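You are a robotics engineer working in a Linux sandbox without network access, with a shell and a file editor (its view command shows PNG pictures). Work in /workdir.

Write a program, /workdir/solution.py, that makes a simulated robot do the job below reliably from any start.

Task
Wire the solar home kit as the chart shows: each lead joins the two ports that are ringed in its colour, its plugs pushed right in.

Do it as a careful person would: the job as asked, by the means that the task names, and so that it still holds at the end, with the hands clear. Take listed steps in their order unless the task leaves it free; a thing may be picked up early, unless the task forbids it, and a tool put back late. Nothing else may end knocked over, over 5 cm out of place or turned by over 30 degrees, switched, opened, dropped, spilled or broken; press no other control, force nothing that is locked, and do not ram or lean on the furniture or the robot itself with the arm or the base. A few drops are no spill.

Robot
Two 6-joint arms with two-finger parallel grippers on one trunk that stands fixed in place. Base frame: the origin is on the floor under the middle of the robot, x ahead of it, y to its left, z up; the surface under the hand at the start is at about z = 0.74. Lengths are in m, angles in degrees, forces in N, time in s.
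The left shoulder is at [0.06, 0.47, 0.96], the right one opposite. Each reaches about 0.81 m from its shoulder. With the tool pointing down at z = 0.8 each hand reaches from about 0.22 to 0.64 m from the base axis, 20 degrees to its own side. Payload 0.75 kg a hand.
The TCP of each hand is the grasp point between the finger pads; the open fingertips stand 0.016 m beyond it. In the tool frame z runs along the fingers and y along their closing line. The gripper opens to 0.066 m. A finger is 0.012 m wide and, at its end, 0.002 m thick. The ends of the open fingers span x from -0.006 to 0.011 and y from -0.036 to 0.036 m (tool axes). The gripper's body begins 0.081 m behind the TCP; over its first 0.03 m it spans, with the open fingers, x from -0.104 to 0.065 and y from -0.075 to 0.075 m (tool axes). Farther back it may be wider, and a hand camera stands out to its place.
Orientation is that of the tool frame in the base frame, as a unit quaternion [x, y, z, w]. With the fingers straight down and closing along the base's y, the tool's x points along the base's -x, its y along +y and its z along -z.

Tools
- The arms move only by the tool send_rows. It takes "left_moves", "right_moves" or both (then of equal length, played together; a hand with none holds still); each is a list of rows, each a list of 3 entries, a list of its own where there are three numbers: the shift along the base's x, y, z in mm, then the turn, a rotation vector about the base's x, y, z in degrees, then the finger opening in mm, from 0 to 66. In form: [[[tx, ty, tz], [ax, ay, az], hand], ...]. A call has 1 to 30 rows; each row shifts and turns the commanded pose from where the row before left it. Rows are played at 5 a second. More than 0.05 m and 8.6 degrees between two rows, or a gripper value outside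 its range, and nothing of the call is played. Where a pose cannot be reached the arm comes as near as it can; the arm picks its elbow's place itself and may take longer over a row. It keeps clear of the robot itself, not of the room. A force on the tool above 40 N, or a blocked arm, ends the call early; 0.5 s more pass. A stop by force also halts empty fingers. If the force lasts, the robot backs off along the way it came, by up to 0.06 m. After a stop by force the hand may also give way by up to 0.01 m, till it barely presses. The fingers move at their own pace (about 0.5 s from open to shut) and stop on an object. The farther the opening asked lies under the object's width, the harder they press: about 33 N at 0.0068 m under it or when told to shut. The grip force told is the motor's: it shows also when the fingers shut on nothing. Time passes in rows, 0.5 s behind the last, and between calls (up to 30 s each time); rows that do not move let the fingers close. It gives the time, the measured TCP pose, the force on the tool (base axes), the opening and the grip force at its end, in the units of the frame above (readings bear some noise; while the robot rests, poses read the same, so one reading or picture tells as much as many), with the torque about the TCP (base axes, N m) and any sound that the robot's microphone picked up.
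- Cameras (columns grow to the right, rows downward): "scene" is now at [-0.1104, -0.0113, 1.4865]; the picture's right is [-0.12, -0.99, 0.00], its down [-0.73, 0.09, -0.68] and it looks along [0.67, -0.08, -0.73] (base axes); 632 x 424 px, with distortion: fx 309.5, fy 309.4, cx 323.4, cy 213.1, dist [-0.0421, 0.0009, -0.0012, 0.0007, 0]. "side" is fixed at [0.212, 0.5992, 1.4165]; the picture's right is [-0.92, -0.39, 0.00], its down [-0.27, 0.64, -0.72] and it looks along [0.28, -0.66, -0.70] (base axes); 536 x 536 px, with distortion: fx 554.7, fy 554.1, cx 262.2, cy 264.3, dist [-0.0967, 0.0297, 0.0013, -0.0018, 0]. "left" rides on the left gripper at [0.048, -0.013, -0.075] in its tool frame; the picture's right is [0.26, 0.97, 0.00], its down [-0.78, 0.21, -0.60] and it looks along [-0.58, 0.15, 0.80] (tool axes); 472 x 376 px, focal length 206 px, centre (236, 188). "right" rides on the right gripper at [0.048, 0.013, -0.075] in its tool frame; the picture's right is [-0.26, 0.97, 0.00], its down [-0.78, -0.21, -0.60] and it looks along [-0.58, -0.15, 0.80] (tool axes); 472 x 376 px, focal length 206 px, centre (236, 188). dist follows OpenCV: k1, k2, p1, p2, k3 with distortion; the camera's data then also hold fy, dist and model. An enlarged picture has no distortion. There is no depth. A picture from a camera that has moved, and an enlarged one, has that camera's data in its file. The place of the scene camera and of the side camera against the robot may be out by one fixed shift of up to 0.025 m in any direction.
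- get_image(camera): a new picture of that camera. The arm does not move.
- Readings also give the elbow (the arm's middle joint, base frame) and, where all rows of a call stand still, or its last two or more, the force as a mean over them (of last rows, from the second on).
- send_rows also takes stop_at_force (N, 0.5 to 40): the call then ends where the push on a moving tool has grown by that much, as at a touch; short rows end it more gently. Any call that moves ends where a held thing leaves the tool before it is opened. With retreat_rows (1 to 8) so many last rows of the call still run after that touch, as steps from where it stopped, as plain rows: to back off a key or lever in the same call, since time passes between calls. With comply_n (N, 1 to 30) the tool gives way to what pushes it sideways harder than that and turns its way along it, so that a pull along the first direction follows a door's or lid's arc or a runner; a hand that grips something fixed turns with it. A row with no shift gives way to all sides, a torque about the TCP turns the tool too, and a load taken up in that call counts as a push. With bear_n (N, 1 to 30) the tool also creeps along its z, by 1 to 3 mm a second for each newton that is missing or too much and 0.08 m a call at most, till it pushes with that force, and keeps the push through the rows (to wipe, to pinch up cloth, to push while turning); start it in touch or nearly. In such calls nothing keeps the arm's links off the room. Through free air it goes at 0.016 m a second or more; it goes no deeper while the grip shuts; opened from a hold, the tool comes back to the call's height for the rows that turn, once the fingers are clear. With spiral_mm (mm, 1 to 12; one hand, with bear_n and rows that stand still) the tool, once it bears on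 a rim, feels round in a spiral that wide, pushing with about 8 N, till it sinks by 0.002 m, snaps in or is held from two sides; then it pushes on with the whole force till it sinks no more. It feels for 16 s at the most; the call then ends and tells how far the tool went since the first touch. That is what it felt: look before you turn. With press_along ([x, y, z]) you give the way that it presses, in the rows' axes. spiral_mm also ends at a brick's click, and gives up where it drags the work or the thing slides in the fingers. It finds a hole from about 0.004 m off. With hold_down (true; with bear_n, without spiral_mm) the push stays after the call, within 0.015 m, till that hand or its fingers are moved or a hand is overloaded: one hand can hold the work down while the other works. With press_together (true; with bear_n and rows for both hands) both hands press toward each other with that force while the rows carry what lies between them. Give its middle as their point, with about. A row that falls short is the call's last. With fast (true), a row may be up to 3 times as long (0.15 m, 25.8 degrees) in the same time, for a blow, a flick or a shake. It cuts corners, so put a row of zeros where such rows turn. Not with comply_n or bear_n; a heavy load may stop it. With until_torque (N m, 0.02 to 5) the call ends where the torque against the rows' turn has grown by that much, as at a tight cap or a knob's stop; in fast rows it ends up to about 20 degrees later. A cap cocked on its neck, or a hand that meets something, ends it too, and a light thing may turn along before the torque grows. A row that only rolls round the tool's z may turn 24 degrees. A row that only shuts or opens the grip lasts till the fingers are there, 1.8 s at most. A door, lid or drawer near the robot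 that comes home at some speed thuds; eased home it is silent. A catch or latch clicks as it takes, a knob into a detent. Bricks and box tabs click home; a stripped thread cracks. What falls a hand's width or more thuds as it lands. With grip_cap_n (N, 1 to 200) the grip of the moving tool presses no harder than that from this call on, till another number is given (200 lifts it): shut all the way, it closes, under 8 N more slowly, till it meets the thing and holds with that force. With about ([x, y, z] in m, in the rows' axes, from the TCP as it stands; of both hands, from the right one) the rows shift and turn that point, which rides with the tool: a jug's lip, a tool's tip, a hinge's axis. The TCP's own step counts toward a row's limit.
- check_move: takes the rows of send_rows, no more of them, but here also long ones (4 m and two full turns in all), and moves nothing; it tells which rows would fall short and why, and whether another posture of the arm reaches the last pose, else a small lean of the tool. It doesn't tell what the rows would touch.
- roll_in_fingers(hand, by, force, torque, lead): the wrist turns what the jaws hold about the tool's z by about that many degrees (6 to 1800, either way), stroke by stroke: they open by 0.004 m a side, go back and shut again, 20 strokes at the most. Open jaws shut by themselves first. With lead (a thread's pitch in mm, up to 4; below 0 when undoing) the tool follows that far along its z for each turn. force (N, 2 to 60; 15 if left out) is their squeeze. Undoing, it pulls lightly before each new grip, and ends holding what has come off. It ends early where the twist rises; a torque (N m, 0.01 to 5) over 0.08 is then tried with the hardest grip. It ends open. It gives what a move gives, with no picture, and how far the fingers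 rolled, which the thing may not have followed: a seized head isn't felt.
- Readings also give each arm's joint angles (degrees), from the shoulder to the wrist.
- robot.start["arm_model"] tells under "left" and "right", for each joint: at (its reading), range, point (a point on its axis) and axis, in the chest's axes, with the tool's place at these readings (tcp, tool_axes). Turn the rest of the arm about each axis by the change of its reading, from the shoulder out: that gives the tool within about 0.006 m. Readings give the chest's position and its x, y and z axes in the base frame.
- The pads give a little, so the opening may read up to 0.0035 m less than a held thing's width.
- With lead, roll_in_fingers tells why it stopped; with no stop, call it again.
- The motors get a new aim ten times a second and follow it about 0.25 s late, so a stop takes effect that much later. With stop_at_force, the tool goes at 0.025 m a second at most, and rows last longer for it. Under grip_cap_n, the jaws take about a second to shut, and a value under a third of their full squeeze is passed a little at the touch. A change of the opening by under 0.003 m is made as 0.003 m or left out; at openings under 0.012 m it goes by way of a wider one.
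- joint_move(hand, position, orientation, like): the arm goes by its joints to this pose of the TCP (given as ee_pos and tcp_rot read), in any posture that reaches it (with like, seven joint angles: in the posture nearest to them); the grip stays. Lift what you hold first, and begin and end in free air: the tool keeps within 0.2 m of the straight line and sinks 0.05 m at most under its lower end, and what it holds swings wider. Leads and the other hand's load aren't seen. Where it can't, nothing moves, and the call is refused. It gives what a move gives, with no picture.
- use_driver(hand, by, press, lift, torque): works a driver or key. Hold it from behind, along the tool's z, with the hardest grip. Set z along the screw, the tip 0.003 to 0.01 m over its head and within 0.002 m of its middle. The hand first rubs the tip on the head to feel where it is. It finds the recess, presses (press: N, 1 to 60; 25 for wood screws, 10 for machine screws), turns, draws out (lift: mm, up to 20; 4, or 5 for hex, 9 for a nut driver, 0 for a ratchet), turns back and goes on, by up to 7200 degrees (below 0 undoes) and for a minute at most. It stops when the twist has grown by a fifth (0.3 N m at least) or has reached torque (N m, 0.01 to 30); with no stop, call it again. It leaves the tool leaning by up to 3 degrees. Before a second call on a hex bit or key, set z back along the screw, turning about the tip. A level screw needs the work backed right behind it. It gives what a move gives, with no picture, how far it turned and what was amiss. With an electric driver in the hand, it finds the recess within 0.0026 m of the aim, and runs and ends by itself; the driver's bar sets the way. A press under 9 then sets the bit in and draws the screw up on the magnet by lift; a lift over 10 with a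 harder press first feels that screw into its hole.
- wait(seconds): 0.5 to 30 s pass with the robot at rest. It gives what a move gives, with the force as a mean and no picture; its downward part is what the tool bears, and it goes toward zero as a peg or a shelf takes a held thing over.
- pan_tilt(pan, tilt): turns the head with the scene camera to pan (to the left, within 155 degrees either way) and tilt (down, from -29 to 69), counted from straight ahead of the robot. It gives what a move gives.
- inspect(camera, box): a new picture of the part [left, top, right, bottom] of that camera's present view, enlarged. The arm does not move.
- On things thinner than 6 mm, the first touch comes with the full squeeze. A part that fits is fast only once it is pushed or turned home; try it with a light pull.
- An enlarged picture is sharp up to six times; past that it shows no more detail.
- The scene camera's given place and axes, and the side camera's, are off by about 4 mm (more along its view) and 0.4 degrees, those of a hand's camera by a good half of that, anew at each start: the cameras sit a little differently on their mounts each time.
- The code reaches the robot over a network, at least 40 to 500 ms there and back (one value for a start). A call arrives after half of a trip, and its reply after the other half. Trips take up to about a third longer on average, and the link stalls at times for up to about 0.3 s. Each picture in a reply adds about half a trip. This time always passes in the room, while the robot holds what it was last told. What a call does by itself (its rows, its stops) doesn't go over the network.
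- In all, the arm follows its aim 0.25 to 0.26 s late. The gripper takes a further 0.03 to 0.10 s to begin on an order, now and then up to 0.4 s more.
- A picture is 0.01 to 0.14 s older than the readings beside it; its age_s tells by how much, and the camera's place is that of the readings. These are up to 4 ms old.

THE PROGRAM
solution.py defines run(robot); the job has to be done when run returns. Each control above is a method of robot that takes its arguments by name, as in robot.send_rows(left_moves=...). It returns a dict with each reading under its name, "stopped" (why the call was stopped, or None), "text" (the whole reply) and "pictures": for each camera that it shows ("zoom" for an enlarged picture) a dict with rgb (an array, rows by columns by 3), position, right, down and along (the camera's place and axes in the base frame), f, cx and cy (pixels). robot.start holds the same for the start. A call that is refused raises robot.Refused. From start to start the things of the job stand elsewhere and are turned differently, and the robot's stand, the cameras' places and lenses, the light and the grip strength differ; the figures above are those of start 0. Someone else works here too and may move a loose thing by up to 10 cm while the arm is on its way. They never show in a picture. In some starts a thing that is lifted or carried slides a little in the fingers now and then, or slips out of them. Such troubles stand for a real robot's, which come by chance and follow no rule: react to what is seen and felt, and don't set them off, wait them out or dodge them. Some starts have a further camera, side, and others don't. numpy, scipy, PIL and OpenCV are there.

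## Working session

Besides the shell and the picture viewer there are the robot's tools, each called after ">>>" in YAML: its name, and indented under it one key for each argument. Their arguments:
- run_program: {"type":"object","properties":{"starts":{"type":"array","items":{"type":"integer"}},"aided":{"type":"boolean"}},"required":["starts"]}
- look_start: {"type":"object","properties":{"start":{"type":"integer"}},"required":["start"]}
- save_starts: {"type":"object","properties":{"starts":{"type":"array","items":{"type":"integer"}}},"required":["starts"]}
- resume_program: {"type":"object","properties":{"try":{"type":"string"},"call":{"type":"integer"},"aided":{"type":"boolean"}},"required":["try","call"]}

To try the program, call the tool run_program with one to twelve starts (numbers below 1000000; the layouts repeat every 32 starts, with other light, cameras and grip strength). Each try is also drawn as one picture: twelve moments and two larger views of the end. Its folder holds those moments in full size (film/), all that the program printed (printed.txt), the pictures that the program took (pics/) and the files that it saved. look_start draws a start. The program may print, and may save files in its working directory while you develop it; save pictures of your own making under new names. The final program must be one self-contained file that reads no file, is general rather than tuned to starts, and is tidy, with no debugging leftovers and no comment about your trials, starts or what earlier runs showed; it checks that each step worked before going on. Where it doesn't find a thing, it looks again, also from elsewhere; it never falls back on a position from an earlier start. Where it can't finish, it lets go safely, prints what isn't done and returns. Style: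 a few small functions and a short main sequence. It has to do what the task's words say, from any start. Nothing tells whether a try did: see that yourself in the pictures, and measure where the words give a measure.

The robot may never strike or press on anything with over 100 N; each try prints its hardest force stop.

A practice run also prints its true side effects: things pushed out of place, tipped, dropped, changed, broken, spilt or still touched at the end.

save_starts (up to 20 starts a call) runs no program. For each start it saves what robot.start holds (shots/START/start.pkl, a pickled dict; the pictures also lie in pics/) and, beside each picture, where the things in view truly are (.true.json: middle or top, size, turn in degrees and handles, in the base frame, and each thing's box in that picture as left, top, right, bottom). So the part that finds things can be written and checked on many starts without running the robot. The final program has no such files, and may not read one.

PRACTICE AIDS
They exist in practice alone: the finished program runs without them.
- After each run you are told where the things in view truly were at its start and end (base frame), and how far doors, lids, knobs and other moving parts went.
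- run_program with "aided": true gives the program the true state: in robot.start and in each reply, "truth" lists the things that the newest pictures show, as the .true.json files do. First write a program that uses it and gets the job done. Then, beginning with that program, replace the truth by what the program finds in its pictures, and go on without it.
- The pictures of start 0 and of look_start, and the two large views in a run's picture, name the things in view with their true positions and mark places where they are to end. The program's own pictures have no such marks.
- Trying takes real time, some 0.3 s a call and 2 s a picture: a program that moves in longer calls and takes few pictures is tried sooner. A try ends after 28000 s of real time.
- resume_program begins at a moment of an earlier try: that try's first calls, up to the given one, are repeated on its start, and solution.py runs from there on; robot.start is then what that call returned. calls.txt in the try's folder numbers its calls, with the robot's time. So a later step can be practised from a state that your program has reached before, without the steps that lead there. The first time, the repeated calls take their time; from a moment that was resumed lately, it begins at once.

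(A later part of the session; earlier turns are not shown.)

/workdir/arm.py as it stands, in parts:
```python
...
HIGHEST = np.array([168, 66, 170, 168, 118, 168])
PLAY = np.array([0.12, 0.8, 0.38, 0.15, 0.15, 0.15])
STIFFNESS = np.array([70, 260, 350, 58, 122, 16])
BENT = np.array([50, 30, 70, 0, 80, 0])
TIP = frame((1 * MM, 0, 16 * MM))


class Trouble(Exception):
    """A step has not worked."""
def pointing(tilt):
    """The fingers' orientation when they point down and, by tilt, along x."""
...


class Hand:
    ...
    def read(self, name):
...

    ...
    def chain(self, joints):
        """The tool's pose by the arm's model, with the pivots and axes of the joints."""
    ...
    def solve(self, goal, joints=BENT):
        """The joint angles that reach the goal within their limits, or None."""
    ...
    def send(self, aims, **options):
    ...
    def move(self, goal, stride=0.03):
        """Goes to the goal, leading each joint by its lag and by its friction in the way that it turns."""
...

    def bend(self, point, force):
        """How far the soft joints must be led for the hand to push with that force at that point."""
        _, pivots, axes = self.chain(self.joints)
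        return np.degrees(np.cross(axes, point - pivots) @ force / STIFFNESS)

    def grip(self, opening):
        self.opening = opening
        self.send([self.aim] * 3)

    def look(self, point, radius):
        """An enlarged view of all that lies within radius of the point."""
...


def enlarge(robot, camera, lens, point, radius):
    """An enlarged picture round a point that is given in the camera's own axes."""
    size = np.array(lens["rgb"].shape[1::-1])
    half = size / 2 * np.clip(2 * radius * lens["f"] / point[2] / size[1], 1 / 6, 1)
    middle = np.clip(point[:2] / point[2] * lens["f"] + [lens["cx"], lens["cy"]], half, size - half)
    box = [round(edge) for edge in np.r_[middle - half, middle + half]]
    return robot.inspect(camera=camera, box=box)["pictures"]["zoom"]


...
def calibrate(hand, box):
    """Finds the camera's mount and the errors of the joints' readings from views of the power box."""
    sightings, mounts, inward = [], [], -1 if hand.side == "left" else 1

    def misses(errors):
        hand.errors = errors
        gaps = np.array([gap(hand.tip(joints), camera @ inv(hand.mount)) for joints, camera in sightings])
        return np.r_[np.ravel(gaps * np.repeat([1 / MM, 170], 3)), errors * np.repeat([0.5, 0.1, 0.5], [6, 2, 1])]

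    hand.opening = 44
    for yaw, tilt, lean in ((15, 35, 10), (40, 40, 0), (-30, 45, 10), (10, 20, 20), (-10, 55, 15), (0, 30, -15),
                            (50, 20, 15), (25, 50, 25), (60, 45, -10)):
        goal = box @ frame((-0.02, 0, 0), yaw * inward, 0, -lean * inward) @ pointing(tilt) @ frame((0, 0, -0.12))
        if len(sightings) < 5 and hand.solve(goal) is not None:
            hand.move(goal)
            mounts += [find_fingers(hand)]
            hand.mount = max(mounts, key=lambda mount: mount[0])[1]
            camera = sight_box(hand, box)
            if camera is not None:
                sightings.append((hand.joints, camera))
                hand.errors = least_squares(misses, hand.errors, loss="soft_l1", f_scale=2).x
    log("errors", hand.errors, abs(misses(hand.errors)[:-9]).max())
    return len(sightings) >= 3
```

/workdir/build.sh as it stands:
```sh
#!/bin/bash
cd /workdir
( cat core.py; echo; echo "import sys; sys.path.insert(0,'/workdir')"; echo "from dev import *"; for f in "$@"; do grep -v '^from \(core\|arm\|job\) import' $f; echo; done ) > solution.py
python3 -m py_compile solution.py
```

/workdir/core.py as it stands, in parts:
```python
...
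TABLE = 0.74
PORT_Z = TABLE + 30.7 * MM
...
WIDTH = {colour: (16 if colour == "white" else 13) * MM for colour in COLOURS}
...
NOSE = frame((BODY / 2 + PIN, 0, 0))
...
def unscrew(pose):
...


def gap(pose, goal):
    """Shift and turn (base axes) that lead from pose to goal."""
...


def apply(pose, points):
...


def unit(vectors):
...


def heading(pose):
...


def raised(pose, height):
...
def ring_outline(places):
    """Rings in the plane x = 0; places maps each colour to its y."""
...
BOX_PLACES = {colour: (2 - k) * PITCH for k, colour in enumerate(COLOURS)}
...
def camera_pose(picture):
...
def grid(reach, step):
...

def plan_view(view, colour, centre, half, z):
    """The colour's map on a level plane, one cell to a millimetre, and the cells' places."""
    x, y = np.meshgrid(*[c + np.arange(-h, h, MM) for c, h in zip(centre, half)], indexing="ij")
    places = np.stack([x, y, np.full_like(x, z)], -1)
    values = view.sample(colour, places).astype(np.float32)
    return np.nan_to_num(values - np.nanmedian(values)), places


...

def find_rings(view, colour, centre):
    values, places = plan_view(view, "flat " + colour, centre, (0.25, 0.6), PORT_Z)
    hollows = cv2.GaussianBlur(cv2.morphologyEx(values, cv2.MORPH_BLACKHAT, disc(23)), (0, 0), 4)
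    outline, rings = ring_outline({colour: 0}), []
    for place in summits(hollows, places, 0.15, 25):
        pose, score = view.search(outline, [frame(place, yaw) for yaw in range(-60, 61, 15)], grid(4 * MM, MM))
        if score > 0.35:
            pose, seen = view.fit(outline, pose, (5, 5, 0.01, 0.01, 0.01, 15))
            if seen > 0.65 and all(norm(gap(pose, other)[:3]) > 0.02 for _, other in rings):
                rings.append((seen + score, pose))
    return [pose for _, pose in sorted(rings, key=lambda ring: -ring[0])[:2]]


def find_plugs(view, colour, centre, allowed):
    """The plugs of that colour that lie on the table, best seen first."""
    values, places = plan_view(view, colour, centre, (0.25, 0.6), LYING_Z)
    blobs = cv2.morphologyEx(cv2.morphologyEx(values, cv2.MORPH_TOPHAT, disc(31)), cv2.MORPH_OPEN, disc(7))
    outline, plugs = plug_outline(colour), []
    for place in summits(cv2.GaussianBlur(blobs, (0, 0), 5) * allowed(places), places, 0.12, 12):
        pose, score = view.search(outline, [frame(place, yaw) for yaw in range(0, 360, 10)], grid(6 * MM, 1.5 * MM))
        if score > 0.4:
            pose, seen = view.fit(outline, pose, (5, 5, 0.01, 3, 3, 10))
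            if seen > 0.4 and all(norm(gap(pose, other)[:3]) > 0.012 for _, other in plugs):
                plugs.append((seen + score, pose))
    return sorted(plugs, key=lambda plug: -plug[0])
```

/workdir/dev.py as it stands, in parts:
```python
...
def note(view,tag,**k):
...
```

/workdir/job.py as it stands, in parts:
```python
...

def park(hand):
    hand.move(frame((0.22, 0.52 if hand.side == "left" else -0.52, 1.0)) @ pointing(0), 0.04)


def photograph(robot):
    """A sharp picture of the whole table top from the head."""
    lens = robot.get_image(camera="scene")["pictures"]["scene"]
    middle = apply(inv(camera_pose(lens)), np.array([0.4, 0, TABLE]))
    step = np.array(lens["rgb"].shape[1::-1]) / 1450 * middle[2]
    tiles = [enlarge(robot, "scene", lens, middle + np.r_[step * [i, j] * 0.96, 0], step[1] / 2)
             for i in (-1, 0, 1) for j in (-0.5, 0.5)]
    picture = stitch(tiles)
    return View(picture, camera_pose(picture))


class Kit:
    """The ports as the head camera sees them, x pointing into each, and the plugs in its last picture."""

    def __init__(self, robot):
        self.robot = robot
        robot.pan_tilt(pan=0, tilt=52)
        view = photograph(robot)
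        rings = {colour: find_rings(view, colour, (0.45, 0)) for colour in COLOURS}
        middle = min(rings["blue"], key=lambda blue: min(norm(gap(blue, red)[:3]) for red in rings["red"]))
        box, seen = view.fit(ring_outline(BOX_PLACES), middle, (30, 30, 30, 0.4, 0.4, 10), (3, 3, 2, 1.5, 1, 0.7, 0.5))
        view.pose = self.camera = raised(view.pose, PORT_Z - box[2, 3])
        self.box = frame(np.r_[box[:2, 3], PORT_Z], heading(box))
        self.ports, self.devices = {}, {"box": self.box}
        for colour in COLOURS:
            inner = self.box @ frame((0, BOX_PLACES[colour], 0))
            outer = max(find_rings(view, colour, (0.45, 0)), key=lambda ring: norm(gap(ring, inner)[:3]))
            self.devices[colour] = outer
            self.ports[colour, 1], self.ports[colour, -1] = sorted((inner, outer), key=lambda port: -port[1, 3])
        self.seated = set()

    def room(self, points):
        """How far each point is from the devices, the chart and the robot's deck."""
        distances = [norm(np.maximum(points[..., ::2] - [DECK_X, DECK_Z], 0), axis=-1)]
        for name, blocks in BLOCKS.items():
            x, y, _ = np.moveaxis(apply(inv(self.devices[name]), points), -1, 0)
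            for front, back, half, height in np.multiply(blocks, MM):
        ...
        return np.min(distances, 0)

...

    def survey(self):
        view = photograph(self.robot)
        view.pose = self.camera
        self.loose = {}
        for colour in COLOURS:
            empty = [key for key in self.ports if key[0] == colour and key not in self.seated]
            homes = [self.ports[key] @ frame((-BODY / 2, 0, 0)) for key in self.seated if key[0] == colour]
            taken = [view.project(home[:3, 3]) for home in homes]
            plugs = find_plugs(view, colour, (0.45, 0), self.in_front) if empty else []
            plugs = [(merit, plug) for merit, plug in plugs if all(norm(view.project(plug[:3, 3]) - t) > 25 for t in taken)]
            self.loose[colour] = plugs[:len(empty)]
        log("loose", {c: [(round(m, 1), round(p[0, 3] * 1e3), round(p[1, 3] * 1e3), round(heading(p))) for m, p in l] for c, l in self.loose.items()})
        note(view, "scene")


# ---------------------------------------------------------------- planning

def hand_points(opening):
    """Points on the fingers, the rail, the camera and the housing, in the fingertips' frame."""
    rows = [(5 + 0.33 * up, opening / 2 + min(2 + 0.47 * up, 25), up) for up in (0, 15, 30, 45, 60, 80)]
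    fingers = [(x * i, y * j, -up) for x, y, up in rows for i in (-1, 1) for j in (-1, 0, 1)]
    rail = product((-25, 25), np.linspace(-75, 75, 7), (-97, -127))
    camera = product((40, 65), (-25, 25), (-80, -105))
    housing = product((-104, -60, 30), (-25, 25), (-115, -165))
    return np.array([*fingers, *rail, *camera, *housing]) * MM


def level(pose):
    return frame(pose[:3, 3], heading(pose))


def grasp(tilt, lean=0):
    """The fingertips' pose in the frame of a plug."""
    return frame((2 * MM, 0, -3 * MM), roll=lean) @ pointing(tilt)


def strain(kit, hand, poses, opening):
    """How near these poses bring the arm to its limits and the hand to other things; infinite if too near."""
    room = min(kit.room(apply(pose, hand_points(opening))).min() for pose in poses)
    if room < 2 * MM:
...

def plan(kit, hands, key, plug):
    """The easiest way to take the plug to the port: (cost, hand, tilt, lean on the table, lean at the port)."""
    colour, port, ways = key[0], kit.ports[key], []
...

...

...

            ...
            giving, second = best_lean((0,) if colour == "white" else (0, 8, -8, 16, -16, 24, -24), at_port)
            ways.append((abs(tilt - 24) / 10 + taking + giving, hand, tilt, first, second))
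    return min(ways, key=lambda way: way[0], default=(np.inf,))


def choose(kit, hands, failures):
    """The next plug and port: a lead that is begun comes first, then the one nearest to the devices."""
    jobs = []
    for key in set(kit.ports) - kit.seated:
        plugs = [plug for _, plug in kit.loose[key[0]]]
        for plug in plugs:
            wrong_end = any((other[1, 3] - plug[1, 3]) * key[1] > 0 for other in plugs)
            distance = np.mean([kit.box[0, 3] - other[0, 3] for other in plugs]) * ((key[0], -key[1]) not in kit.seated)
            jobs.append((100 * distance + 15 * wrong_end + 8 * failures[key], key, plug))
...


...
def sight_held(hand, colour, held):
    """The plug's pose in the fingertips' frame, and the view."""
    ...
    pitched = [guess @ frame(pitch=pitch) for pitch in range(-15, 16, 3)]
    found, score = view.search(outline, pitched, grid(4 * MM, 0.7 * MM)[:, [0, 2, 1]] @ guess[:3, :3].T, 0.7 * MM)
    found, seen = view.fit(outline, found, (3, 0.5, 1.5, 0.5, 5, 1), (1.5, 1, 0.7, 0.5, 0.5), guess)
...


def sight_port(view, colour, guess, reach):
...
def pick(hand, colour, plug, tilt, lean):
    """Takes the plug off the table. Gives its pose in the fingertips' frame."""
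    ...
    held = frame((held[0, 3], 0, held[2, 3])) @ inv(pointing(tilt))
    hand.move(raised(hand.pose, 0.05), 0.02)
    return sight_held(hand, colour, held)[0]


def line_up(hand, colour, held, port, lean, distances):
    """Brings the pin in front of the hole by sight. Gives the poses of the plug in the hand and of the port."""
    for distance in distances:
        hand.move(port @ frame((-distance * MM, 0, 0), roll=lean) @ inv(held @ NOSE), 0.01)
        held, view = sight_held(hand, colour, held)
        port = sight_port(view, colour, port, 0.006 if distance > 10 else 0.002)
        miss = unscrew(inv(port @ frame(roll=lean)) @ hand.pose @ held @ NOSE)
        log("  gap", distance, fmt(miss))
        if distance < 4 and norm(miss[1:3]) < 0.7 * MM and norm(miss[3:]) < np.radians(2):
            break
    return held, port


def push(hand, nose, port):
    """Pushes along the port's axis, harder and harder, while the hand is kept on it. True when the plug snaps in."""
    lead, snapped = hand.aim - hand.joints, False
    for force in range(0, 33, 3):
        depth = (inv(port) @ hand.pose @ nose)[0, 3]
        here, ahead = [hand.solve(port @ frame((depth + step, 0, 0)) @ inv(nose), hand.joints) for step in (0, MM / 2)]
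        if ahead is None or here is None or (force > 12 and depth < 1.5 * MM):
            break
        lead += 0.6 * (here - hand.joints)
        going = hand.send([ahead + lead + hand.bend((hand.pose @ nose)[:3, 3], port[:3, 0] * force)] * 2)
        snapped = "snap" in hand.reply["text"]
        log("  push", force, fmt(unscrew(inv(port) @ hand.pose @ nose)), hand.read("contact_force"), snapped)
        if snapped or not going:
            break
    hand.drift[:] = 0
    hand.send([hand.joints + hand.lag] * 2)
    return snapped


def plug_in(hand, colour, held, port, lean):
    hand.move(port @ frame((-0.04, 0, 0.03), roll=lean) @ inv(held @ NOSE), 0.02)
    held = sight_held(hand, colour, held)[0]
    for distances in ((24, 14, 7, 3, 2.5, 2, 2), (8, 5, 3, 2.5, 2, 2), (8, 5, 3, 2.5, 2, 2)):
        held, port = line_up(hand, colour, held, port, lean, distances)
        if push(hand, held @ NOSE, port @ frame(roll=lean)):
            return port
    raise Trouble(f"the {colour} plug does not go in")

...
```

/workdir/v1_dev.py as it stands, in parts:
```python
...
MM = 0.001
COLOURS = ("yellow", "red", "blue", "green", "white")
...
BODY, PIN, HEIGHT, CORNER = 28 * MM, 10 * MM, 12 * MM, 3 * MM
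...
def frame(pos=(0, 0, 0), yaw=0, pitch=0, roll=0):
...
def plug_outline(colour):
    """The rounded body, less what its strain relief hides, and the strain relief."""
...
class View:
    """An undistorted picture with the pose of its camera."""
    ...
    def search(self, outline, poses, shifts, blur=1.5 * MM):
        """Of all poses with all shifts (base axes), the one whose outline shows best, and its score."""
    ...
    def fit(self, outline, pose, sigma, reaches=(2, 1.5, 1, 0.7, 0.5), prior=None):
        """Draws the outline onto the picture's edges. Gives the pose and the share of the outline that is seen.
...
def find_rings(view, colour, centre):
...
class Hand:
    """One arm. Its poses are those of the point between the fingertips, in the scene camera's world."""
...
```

```bash
cd /workdir
cat > t14.py <<'E'
import pickle,sys,glob
from job import *
import dev,job
from dev import fmt
def load(f):
    d=pickle.load(open(f,'rb')); d['rgb']=cv2.imdecode(d['rgb'],1); return View(d,d['pose'])
fs=sorted(glob.glob(sys.argv[1]+'/n/*scene.pkl')); v=load(fs[0])
ports={}
for c in COLOURS:
    r=sorted(find_rings(v,c,(.45,0)),key=lambda p:-p[1,3]); ports[c,1],ports[c,-1]=r
for f in fs:
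    v=load(f); out=[]
    for (c,s),port in ports.items():
        home=port@frame((-BODY/2,0,0)); o=plug_outline(c)
        found,score=v.search(o,[home],np.arange(-12,2)[:,None]*MM*port[:3,0])
        found,seen=v.fit(o,found,(5,1,.01,10,1,2))
        out.append('%.2f/%.2f/%4.1f'%(score,seen,(inv(home)@found)[0,3]*1e3))
    print(' '.join(out))
cv2.imwrite('v/a.png',v.rgb[::1,::1,::-1])
print(v.rgb.shape)
E
python3 t14.py runs/016_start0
```

```text
0.23/0.16/-10.8 0.21/0.14/-10.4 0.20/0.19/-10.6 0.22/0.16/-10.6 0.25/0.17/-10.7 0.19/0.26/-10.7 0.22/0.15/-10.6 0.24/0.25/-10.6 0.18/0.08/-11.7 0.05/0.23/-5.6
0.21/0.17/-10.8 0.22/0.17/-10.4 0.20/0.16/-10.8 0.23/0.16/-10.6 0.23/0.15/-10.7 0.19/0.27/-10.7 0.22/0.12/-10.6 0.25/0.24/-10.6 0.18/0.08/-11.7 0.98/0.93/ 0.3
0.23/0.18/-10.6 0.22/0.15/-10.4 0.20/0.19/-10.7 0.21/0.16/-10.7 0.25/0.15/-10.7 0.19/0.27/-10.7 0.23/0.13/-10.5 0.25/0.21/-10.7 0.99/0.96/ 0.6 0.98/0.93/ 0.3
0.23/0.15/-10.8 0.22/0.15/-10.5 0.21/0.20/-10.7 0.21/0.13/-10.7 0.25/0.17/-10.7 0.93/0.74/ 0.9 0.21/0.14/-10.7 0.25/0.24/-10.6 1.00/0.96/ 0.6 0.98/0.92/ 0.3
0.22/0.15/-10.8 0.19/0.15/-10.5 0.21/0.17/-10.8 0.20/0.15/-10.8 0.94/0.78/ 0.9 0.93/0.74/ 0.9 0.22/0.13/-10.6 0.22/0.22/-10.5 1.00/0.96/ 0.6 0.98/0.93/ 0.3
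0.98/0.87/ 0.3 0.20/0.15/-10.4 0.20/0.16/-10.7 0.20/0.15/-10.8 0.95/0.79/ 0.7 0.94/0.72/ 0.7 0.22/0.12/-10.6 0.23/0.22/-10.7 1.00/0.96/ 0.6 0.98/0.93/ 0.2
0.99/0.85/ 0.3 0.98/0.88/ 0.3 0.20/0.17/-10.7 0.22/0.18/-10.5 0.94/0.78/ 0.7 0.94/0.72/ 0.6 0.22/0.13/-10.7 0.22/0.23/-10.5 1.00/0.96/ 0.5 0.98/0.93/ 0.2
0.98/0.84/ 0.1 0.98/0.89/ 0.3 0.21/0.18/-10.8 0.22/0.15/-10.7 0.94/0.81/ 0.7 0.93/0.74/ 0.6 0.21/0.15/-10.5 0.92/0.72/ 1.2 1.00/0.96/ 0.5 0.98/0.93/ 0.2
0.98/0.82/ 0.3 0.98/0.91/ 0.4 0.21/0.18/-10.9 0.21/0.16/-10.6 0.94/0.78/ 0.6 0.94/0.75/ 0.7 0.96/0.70/ 1.0 0.92/0.77/ 1.1 1.00/0.96/ 0.4 0.98/0.94/ 0.2
0.98/0.89/ 0.2 0.99/0.82/ 0.4 0.21/0.18/-10.8 0.93/0.74/ 0.4 0.95/0.76/ 0.7 0.94/0.77/ 0.6 0.95/0.68/ 1.1 0.93/0.76/ 1.3 1.00/0.97/ 0.5 0.98/0.93/ 0.2
0.98/0.85/ 0.3 0.99/0.77/ 0.5 0.94/0.78/ 1.1 0.93/0.74/ 0.4 0.95/0.78/ 0.7 0.93/0.72/ 0.6 0.96/0.70/ 1.0 0.94/0.79/ 1.2 1.00/0.96/ 0.4 0.98/0.93/ 0.2
(826, 1834, 3)
```

View /workdir/v/a.png

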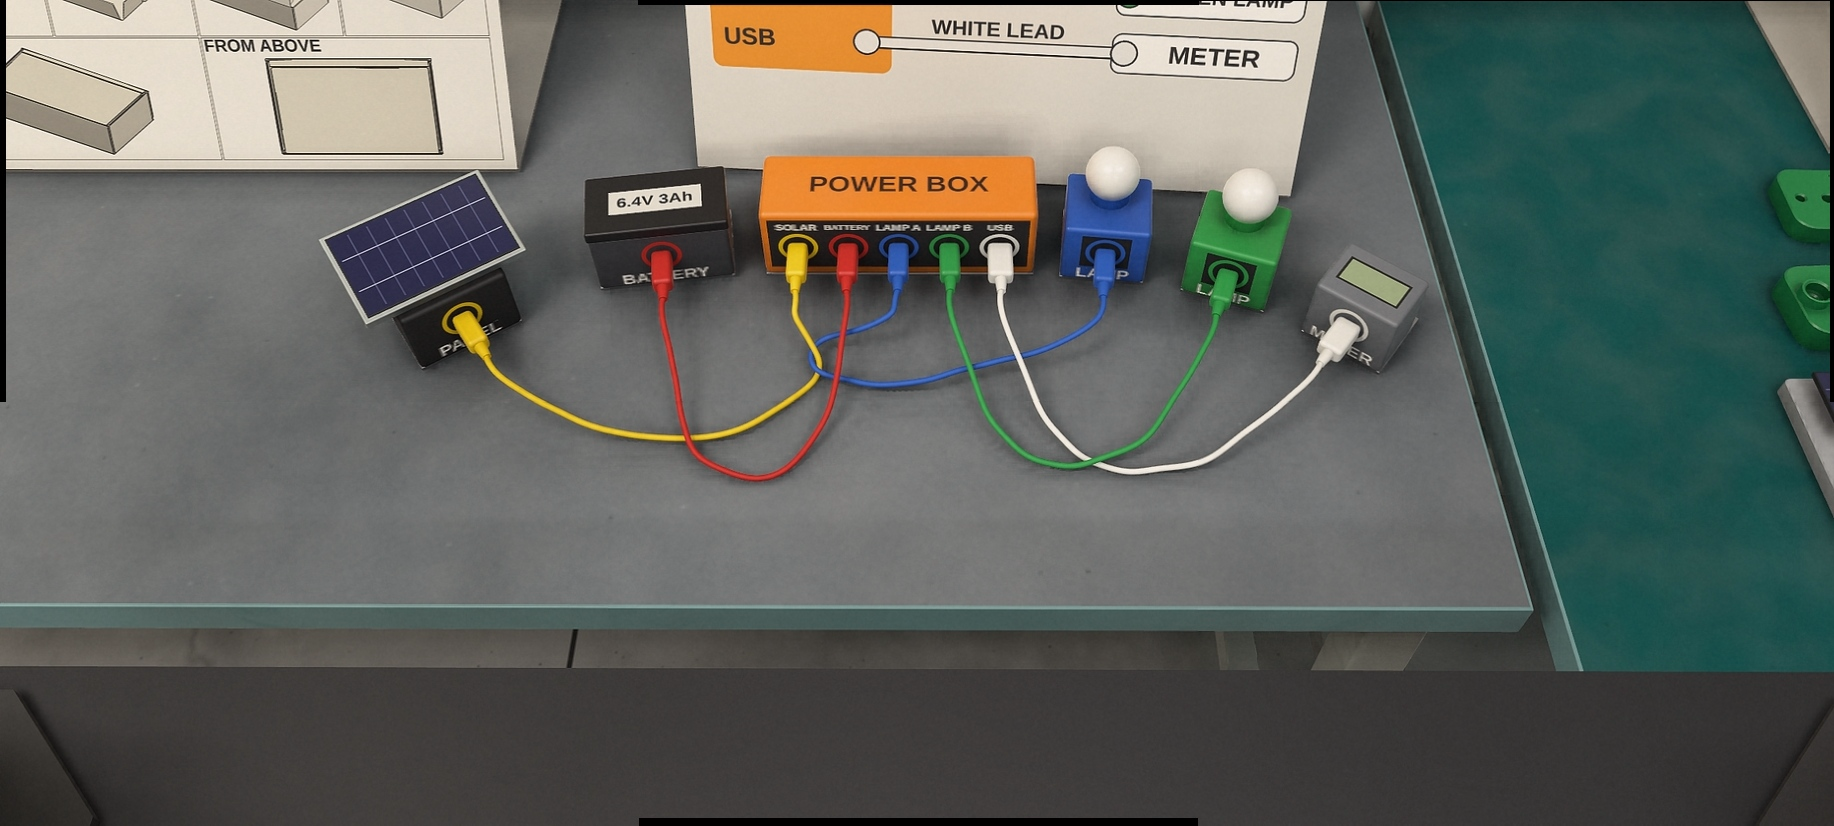

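```bash
cd /workdir && cp arm.py arm_v1.py && cp job.py job_v1.py && cp core.py core_v1.py && python3 - <<'E'
import re
a=open('arm.py').read()
a=a.replace('''PLAY = np.array([0.12, 0.8, 0.38, 0.15, 0.15, 0.15])''','''PLAY = np.array([0.11, 0.85, 0.3, 0.12, 0.12, 0.1])''')
a=a.replace('''    def bend(self, point, force):
        """How far the soft joints must be led for the hand to push with that force at that point."""
        _, pivots, axes = self.chain(self.joints)
        return np.degrees(np.cross(axes, point - pivots) @ force / STIFFNESS)
''','''    def slopes(self, point):
        """The shift and turn at that point for one degree of each joint."""
        _, pivots, axes = self.chain(self.joints + self.errors[:6])
        return np.radians(np.c_[np.cross(axes, point - self.errors[6:] * MM - pivots), axes])

    def nudge(self, point, shift):
        """Shifts that point a little, allowing for friction. The aim keeps its turn: small turns come out coarse."""
        before, slopes, best = self.joints, self.slopes(point), shift
        for size in (1.5 * MM, 0.15 * MM):
            orders = best + size * CUBE
            pulls = self.aim + orders @ inv(slopes)[:3] - self.lag - before
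            turns = pulls - np.clip(pulls, -PLAY, PLAY)
            k = np.argmin(norm(turns @ slopes[:, :3] - shift, axis=1) + 0.04 * norm(orders - shift, axis=1))
            best = orders[k]
        if not self.send([self.aim + best @ inv(slopes)[:3]] * 2):
            raise Trouble(self.reply["stopped"])
        self.drift = np.sign(np.where(abs(self.joints - before) > 0.15, self.joints - before, turns[k]))
        self.lag = np.where(self.drift, self.aim - self.joints - self.drift * PLAY, self.lag)
        log("    nudge want", shift * 1e3, "cmd", best * 1e3, "miss", ((self.joints - before) @ slopes[:, :3] - shift) * 1e3, "dq", np.round(turns[k], 1), self.joints - before)

    def bend(self, point, force):
        """How far the soft joints must be led for the hand to push with that force at that point."""
        return np.degrees(np.degrees(self.slopes(point)[:, :3]) @ force / STIFFNESS)
''')
a=a.replace('''TIP = frame((1 * MM, 0, 16 * MM))
''','''TIP = frame((1 * MM, 0, 16 * MM))
CUBE = np.array(list(product(range(-12, 13), repeat=3)))
''')
a=a.replace('''    return len(sightings) >= 3
''','''    park(hand)
    return len(sightings) >= 3
''')
a=a.replace('''def enlarge(robot''','''def park(hand):
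    hand.move(frame((0.22, 0.52 if hand.side == "left" else -0.52, 1.0)) @ pointing(0), 0.04)


def enlarge(robot''')
open('arm.py','w').write(a)

j=open('job.py').read()
j=j[:j.index('def park(hand):')]+j[j.index('def photograph(robot):'):]
j=j[:j.index('class Kit:')]+'''class Kit:
    """The ports as the head camera sees them, x pointing into each, and the plugs in its last picture."""

    def __init__(self, robot, pan):
        self.robot = robot
        robot.pan_tilt(pan=pan, tilt=52)
        view = photograph(robot)
        rings = {colour: find_rings(view, colour) for colour in COLOURS}
        if any(len(pair) < 2 for pair in rings.values()):
            raise Trouble("not all the ports are seen")
        middle = min(rings["blue"], key=lambda blue: min(norm(gap(blue, red)[:3]) for red in rings["red"]))
        box, seen = view.fit(ring_outline(BOX_PLACES), middle, (30, 30, 30, 0.4, 0.4, 10), (3, 3, 2, 1.5, 1, 0.7, 0.5))
        if seen < 0.5:
            raise Trouble("the power box is not seen")
        view.pose = self.camera = raised(view.pose, PORT_Z - box[2, 3])
        self.box = frame(np.r_[box[:2, 3], PORT_Z], heading(box))
        self.ports, self.devices = {}, {"box": self.box}
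        for colour in COLOURS:
            inner = self.box @ frame((0, BOX_PLACES[colour], 0))
            outer = max(find_rings(view, colour), key=lambda ring: norm(gap(ring, inner)[:3]))
            self.devices[colour] = outer
            self.ports[colour, 1], self.ports[colour, -1] = sorted((inner, outer), key=lambda port: -port[1, 3])
        self.inserted, self.empty, self.loose = {}, set(self.ports), {}

'''+j[j.index('    def room(self, points):'):j.index('    def survey(self):')]+'''    def survey(self):
        """Looks which ports have their plugs right in, and where the other plugs are."""
        view = photograph(self.robot)
        view.pose = self.camera
        self.inserted = {key: plug for key, port in self.ports.items()
                         if (plug := find_inserted(view, key[0], port)) is not None}
        self.empty = set(self.ports) - set(self.inserted)
        self.loose = {colour: [] for colour in COLOURS}
        self.spot_plugs(view)
        log("in", {k[0][0] + str(k[1]): round((inv(self.ports[k]) @ p)[0, 3] * 1e3 + 14, 1) for k, p in self.inserted.items()})
        note(view, "scene")

    def spot_plugs(self, view):
        for colour, plugs in self.loose.items():
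            wanted = sum(key[0] == colour for key in self.empty)
            known = [plug for key, plug in self.inserted.items() if key[0] == colour]
            for plug in find_plugs(view, colour, self.in_front) if len(plugs) < wanted else ():
                rays = [unit(other[:3, 3] - view.pose[:3, 3]) for other in known + plugs]
                if len(plugs) < wanted and all(norm(np.cross(plug[:3, 3] - view.pose[:3, 3], ray)) > 0.015 for ray in rays):
                    plugs.append(plug)
        log("loose", {c: [(round(p[0, 3] * 1e3), round(p[1, 3] * 1e3), round(heading(p))) for p in l] for c, l in self.loose.items() if l})

    def undone(self):
        """The ports that have no plug right in."""
        proud = {key for key, plug in self.inserted.items() if (inv(self.ports[key]) @ plug)[0, 3] < -BODY / 2 - 2 * MM}
        return sorted(self.empty | proud)


def look_about(kit, hands):
    """Looks for the plugs that the head camera has missed with the hands' cameras."""
    for hand in hands:
        for y in np.array([0.3, 0.08]) * (1 if hand.side == "left" else -1):
            spot = np.array([kit.box[0, 3] - 0.13, y, TABLE])
            hand.move(frame(spot + [-0.12, 0, 0.18]) @ pointing(0), 0.04)
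            kit.spot_plugs(hand.look(spot, 0.14))
        park(hand)


'''+j[j.index('# ---------------------------------------------------------------- planning'):]
j=j.replace('def plan(kit, hands, key, plug):','def plan(kit, hands, key, plug, failures):')
j=j.replace('''            ways.append((abs(tilt - 24) / 10 + taking + giving, hand, tilt, first, second))''','''            cost = abs(tilt - 24) / 10 + taking + giving + 2 * failures[key, hand, tilt]
            ways.append((cost, hand, tilt, first, second))''')
j=j.replace('''    for key in set(kit.ports) - kit.seated:
        plugs = [plug for _, plug in kit.loose[key[0]]]
        for plug in plugs:
''','''    for key in kit.undone():
        plugs = [kit.inserted[key]] if key in kit.inserted else kit.loose[key[0]]
        for plug in plugs if failures[key] < 5 else ():
''').replace('((key[0], -key[1]) not in kit.seated)','((key[0], -key[1]) in kit.empty)').replace('plan(kit, hands, key, plug)\n','plan(kit, hands, key, plug, failures)\n')
j=j.replace('grid(4 * MM, 0.7 * MM)[:, [0, 2, 1]]','grid(7 * MM, 0.7 * MM)[:, [0, 2, 1]]')
j=j.replace('''    hand.move(raised(hand.pose, 0.05), 0.02)
    return sight_held''','''    if plug[2, 3] > PORT_Z - 5 * MM:
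        hand.move(frame(-0.015 * plug[:3, 0]) @ hand.pose, 0.005)
    hand.move(raised(hand.pose, 0.05), 0.02)
    return sight_held''')
j=j[:j.index('def line_up(')]+'''def line_up(hand, colour, held, port, lean, distances):
    """Brings the pin in front of the hole by sight. Gives the poses of the plug in the hand and of the port."""
    for distance in distances:
        goal, nose = port @ frame((-distance * MM, 0, 0), roll=lean), hand.pose @ held @ NOSE
        if distance > 12 or norm(gap(nose, goal)[3:]) > np.radians(3):
            hand.move(goal @ inv(held @ NOSE), 0.01)
        else:
            hand.nudge(nose[:3, 3], gap(nose, goal)[:3])
        held, view = sight_held(hand, colour, held)
        port = sight_port(view, colour, port, 0.006 if distance > 10 else 0.002)
        miss = unscrew(inv(port @ frame(roll=lean)) @ hand.pose @ held @ NOSE)
        log("  gap", distance, fmt(miss))
        if distance < 3 and norm(miss[1:3]) < 0.8 * MM and norm(miss[3:]) < np.radians(3):
            break
    return held, port


def push(hand, nose, port):
    """Pushes along the port's axis, harder and harder, while the hand is kept on it. True when the plug snaps in."""
    pin = (hand.pose @ nose)[:3, 3]
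    hand.nudge(pin, apply(port, np.array([2.5 * MM, 0, 0])) - pin)
    log("  push", 0, fmt(unscrew(inv(port) @ hand.pose @ nose)), hand.read("contact_force"), False)
    lead, snapped = hand.aim - hand.joints, False
    for force in range(3, 33, 3):
        depth = (inv(port) @ hand.pose @ nose)[0, 3]
        here, ahead = [hand.solve(port @ frame((depth + step, 0, 0)) @ inv(nose), hand.joints) for step in (0, MM / 2)]
        if ahead is None or here is None or (force > 12 and depth < 1.5 * MM):
            break
        lead += 0.6 * (here - hand.joints)
        going = hand.send([ahead + lead + hand.bend((hand.pose @ nose)[:3, 3], port[:3, 0] * force)] * 2)
        snapped = "snap" in hand.reply["text"]
        log("  push", force, fmt(unscrew(inv(port) @ hand.pose @ nose)), hand.read("contact_force"), snapped)
        if snapped or not going:
            break
    hand.relax()
    return snapped or "snap" in hand.reply["text"]


def plug_in(hand, colour, held, port, lean):
    hand.move(port @ frame((-0.04, 0, 0.03), roll=lean) @ inv(held @ NOSE), 0.02)
    held = sight_held(hand, colour, held)[0]
    for start in ((24, 14), (13,), (13,), (13,)):
        held, port = line_up(hand, colour, held, port, lean, start + (8, 4.5, 2.5, 2, 2, 2))
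        if push(hand, held @ NOSE, port @ frame(roll=lean)):
            return
    raise Trouble(f"the {colour} plug does not go in")


def put_down(kit, hand):
    """Takes what is still held away from the devices and down to the table."""
    hand.relax()
    if hand.opening == 0 and hand.read("opening") > 8 * MM and hand.pose[2, 3] > TABLE + 0.015:
        pose = hand.pose
        if kit.room(pose[:3, 3]) < 0.05:
            nearest = min(kit.ports.values(), key=lambda port: norm(gap(port, pose)[:3]))
            pose = frame(-0.04 * nearest[:3, 0]) @ pose
            hand.move(pose, 0.005)
        hand.move(raised(pose, TABLE + 8 * MM - pose[2, 3]), 0.008)


def let_go(hand, opening):
    """Opens the fingers and draws them back along their own line."""
    hand.grip(opening)
    for _ in range(2):
        hand.move(hand.pose @ frame((0, 0, -0.02)), 0.01)


def leave(hand):
    """Rises clear of the kit."""
    for back in (0.02, 0.05, 0.1):
        clear = frame((-back, 0, TABLE + 0.14 - hand.pose[2, 3])) @ hand.pose
        if hand.pose[2, 3] < TABLE + 0.12 and hand.solve(clear) is not None:
            hand.move(clear)


def attempt(robot, step, *arguments):
    """Gives what the step gives, or None if it meets with trouble."""
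    try:
        return step(*arguments) or True
    except (Trouble, robot.Refused) as trouble:
        log("TROUBLE", step.__name__, trouble)
        print(trouble)
        return None


def connect(kit, key, plug, hand, tilt, first, second):
    """Takes one plug to its port and clears the hand away. True if the plug has snapped in."""
    def carry():
        plug_in(hand, key[0], pick(hand, key[0], plug, tilt, first), kit.ports[key], second)

    log("JOB", key, hand.side, tilt, first, second, "t", hand.reply["time_s"])
    done = attempt(kit.robot, carry)
    if not done:
        attempt(kit.robot, put_down, kit, hand)
    attempt(kit.robot, let_go, hand, WIDTH[key[0]] / MM + 9)
    attempt(kit.robot, leave, hand)
    attempt(kit.robot, park, hand)
    return done


def wire(kit, hands):
    failures = Counter()
    for _ in range(30):
        kit.survey()
        job = choose(kit, hands, failures)
        if kit.undone() and not job:
            attempt(kit.robot, look_about, kit, hands)
            job = choose(kit, hands, failures)
        if not job:
            return
        key, _, hand, tilt, *_ = job
        if not connect(kit, *job):
            failures.update([key, (key, hand, tilt)])
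    kit.survey()


def run(robot):
    hands = [Hand(robot, side) for side in ("left", "right")]
    for hand in hands:
        attempt(robot, park, hand)
    kit = next(filter(None, (attempt(robot, Kit, robot, pan) for pan in (0, 12, -12, 0))), None)
    if kit is None:
        print("Not done: the ports were not found, so no lead is plugged in.")
        return
    wire(kit, [hand for hand in hands if any(attempt(robot, calibrate, hand, kit.box) for _ in range(2))])
    for colour, side in kit.undone():
        print(f"Not done: the {'left' if side > 0 else 'right'} {colour} port has no plug right in.")
'''
open('job.py','w').write(j)

a=open('arm.py').read()
a=a.replace('''    park(hand)
    return len(sightings) >= 3
''','''    park(hand)
    if len(sightings) < 3:
        raise Trouble(f"the {hand.side} hand's camera does not see the power box")
''')
a=a.replace('''    def grip(self, opening):''','''    def relax(self):
        """Stops pressing on whatever the hand touches."""
        self.drift = np.zeros(6)
        self.send([self.joints + self.lag] * 2)

    def grip(self, opening):''')
open('arm.py','w').write(a)

c=open('core.py').read()
c=c.replace('def plan_view(view, colour, centre, half, z):','def plan_view(view, colour, z):')
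c=c.replace('''    x, y = np.meshgrid(*[c + np.arange(-h, h, MM) for c, h in zip(centre, half)], indexing="ij")''','''    x, y = np.mgrid[0.15:0.7:MM, -0.6:0.6:MM]''')
c=c.replace('def find_rings(view, colour, centre):','def find_rings(view, colour):').replace('centre, (0.25, 0.6), ','').replace('def find_plugs(view, colour, centre, allowed):','def find_plugs(view, colour, allowed):')
c=c.replace('''    return sorted(plugs, key=lambda plug: -plug[0])
''','''    return [pose for _, pose in sorted(plugs, key=lambda plug: -plug[0])]


def find_inserted(view, colour, port):
    """The pose of the plug that sticks in that port, or None."""
    homes = [port @ frame((-BODY / 2, 0, 0), roll=roll) for roll in range(-30, 31, 15)]
    pose, score = view.search(plug_outline(colour), homes, np.arange(-10, 2)[:, None] * MM * port[:3, 0])
    return view.fit(plug_outline(colour), pose, (5, 1, 0.01, 10, 1, 2))[0] if score > 0.55 else None
''')
open('core.py','w').write(c)
E
./build.sh arm.py job.py; python3 -c "
import pickle
from job import *
M=pickle.load(open('mosaics.pkl','rb'))
for s in M:
    p=M[s]['pic']; v=View(p,camera_pose(p)); print(s,[len(find_rings(v,c)) for c in COLOURS])
"
```

```text
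0 [2, 2, 2, 2, 2]
11 [2, 2, 2, 2, 2]
13 [2, 2, 2, 2, 2]
14 [2, 2, 2, 2, 2]
18 [2, 2, 2, 2, 2]
21 [2, 2, 2, 2, 2]
24 [2, 2, 2, 2, 2]
25 [2, 2, 2, 2, 2]
26 [2, 2, 2, 2, 2]
3 [2, 2, 2, 2, 2]
```

>>> run_program:
  starts: [3,14]

```text
start 3: the program ran to its end; ended at 895 s after 733 calls; force stops 3, the hardest at 53 N; side effects: none; picture: runs/019_start3/film.png
truly, at the start (base frame, m): yellow test lead middle [0.432, -0.045, 0.743]; yellow plug middle [0.416, 0.125, 0.746], turned 5.0 degrees; yellow plug middle [0.447, -0.215, 0.746], turned -175.0 degrees; red test lead middle [0.376, -0.01, 0.743]; red plug middle [0.364, 0.16, 0.746], turned 4.0 degrees; red plug middle [0.402, -0.178, 0.746], turned -164.0 degrees; blue test lead middle [0.47, -0.143, 0.743]; blue plug middle [0.465, 0.028, 0.746], turned 2.0 degrees; blue plug middle [0.474, -0.314, 0.746], turned -178.0 degrees; green test lead middle [0.387, -0.147, 0.743]; green plug middle [0.414, 0.022, 0.746], turned -9.0 degrees; green plug middle [0.36, -0.316, 0.746], turned 172.0 degrees; white test lead middle [0.508, -0.055, 0.743]; white plug middle [0.498, 0.115, 0.746], turned 3.0 degrees; white plug middle [0.517, -0.225, 0.746], turned -177.0 degrees; wiring chart middle [0.735, -0.181, 0.904], turned -88.0 degrees
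truly, at the end (base frame, m): yellow test lead middle [0.441, 0.049, 0.761]; yellow plug middle [0.48, 0.184, 0.771], turned -55.0 degrees; yellow plug middle [0.537, -0.017, 0.772], turned -89.0 degrees; red test lead middle [0.445, 0.005, 0.763]; red plug middle [0.53, 0.071, 0.773], turned -142.0 degrees; red plug middle [0.537, -0.05, 0.773], turned -77.0 degrees; blue test lead middle [0.487, -0.102, 0.761]; blue plug middle [0.538, -0.083, 0.772], turned -89.0 degrees; blue plug middle [0.533, -0.216, 0.772], turned -96.0 degrees; green test lead middle [0.446, -0.184, 0.756]; green plug middle [0.538, -0.115, 0.772], turned -90.0 degrees; green plug middle [0.515, -0.291, 0.772], turned -109.0 degrees; white test lead middle [0.516, -0.065, 0.745]; white plug middle [0.5, 0.104, 0.746], turned 6.0 degrees; white plug middle [0.518, -0.235, 0.747], turned 167.0 degrees; lantern cell middle [0.351, -0.681, 0.756], turned -90.0 degrees
truly, parts that move: white flat box right front ear turns from 90 (shut) to 0 (open) degrees: -0 at the start, -0 to -0 on the way, -0 at the end
stopped in row 6 (right hand): the force on the tool passed its limit at 40 N (the readings are from after the stop); the commanded pose is now the measured one
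stopped in row 3 (right hand): the force on the tool passed its limit at 42 N (the readings are from after the stop); the commanded pose is now the measured one
the fingers have not closed on the white plug alone
the blue plug is not seen in the fingers
the fingers have not closed on the white plug alone
Not done: the right white port has no plug right in.
Not done: the left white port has no plug right in.

start 14: the program ran to its end; ended at 1363 s after 1209 calls; force stops 5, the hardest at 47 N; side effects: none; picture: runs/019_start14/film.png
truly, at the start (base frame, m): yellow test lead middle [0.325, -0.038, 0.743]; yellow plug middle [0.308, 0.132, 0.746], turned 6.0 degrees; yellow plug middle [0.341, -0.208, 0.746], turned -174.0 degrees; red test lead middle [0.253, -0.026, 0.744]; red plug middle [0.24, 0.144, 0.746], turned 4.0 degrees; red plug middle [0.267, -0.196, 0.746], turned -170.0 degrees; blue test lead middle [0.369, -0.121, 0.743]; blue plug middle [0.367, 0.049, 0.746], turned 0.0 degrees; blue plug middle [0.369, -0.292, 0.746], turned -180.0 degrees; green test lead middle [0.284, -0.202, 0.743]; green plug middle [0.236, -0.039, 0.746], turned 6.0 degrees; green plug middle [0.337, -0.365, 0.746], turned -164.0 degrees; white test lead middle [0.383, -0.049, 0.743]; white plug middle [0.381, 0.122, 0.746], turned 0.0 degrees; white plug middle [0.383, -0.219, 0.746], turned -180.0 degrees; wiring chart middle [0.62, -0.202, 0.904], turned -90.0 degrees
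truly, at the end (base frame, m): yellow test lead middle [0.371, 0.027, 0.767]; yellow plug middle [0.38, 0.181, 0.772], turned 133.0 degrees; yellow plug middle [0.411, -0.061, 0.753], turned 78.0 degrees; red test lead middle [0.359, -0.032, 0.764]; red plug middle [0.431, 0.07, 0.772], turned 100.0 degrees; red plug middle [0.405, -0.085, 0.752], turned -64.0 degrees; blue test lead middle [0.362, -0.143, 0.759]; blue plug middle [0.435, -0.084, 0.771], turned -85.0 degrees; blue plug middle [0.432, -0.216, 0.771], turned -96.0 degrees; green test lead middle [0.36, -0.175, 0.77]; green plug middle [0.437, -0.115, 0.771], turned -13.0 degrees; green plug middle [0.415, -0.29, 0.772], turned -110.0 degrees; white test lead middle [0.364, -0.195, 0.762]; white plug middle [0.421, -0.061, 0.773], turned 58.0 degrees; white plug middle [0.377, -0.353, 0.772], turned 42.0 degrees; lantern cell middle [0.252, -0.68, 0.756], turned -90.0 degrees
truly, parts that move: white flat box right front ear turns from 90 (shut) to 0 (open) degrees: -0 at the start, -0 to -0 on the way, -0 at the end
the white plug is not seen in the fingers
the white plug is not where it was
the green plug does not go in
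the fingers have not closed on the red plug alone
the white plug is not where it was
stopped in row 2 (right hand): the force on the tool passed its limit at 42 N (the readings are from after the stop); the commanded pose is now the measured one
stopped in row 3 (right hand): the force on the tool passed its limit at 40 N (the readings are from after the stop); the commanded pose is now the measured one
the fingers have not closed on the yellow plug alone
the fingers have not closed on the yellow plug alone
the fingers have not closed on the white plug alone
the fingers have not closed on the yellow plug alone
the white plug is not where it was
the fingers have not closed on the white plug alone
the fingers have not closed on the red plug alone
the fingers have not closed on the red plug alone
the fingers have not closed on the yellow plug alone
Not done: the left blue port has no plug right in.
Not done: the right red port has no plug right in.
Not done: the right white port has no plug right in.
Not done: the left white port has no plug right in.
Not done: the right yellow port has no plug right in.
Not done: the left yellow port has no plug right in.
```

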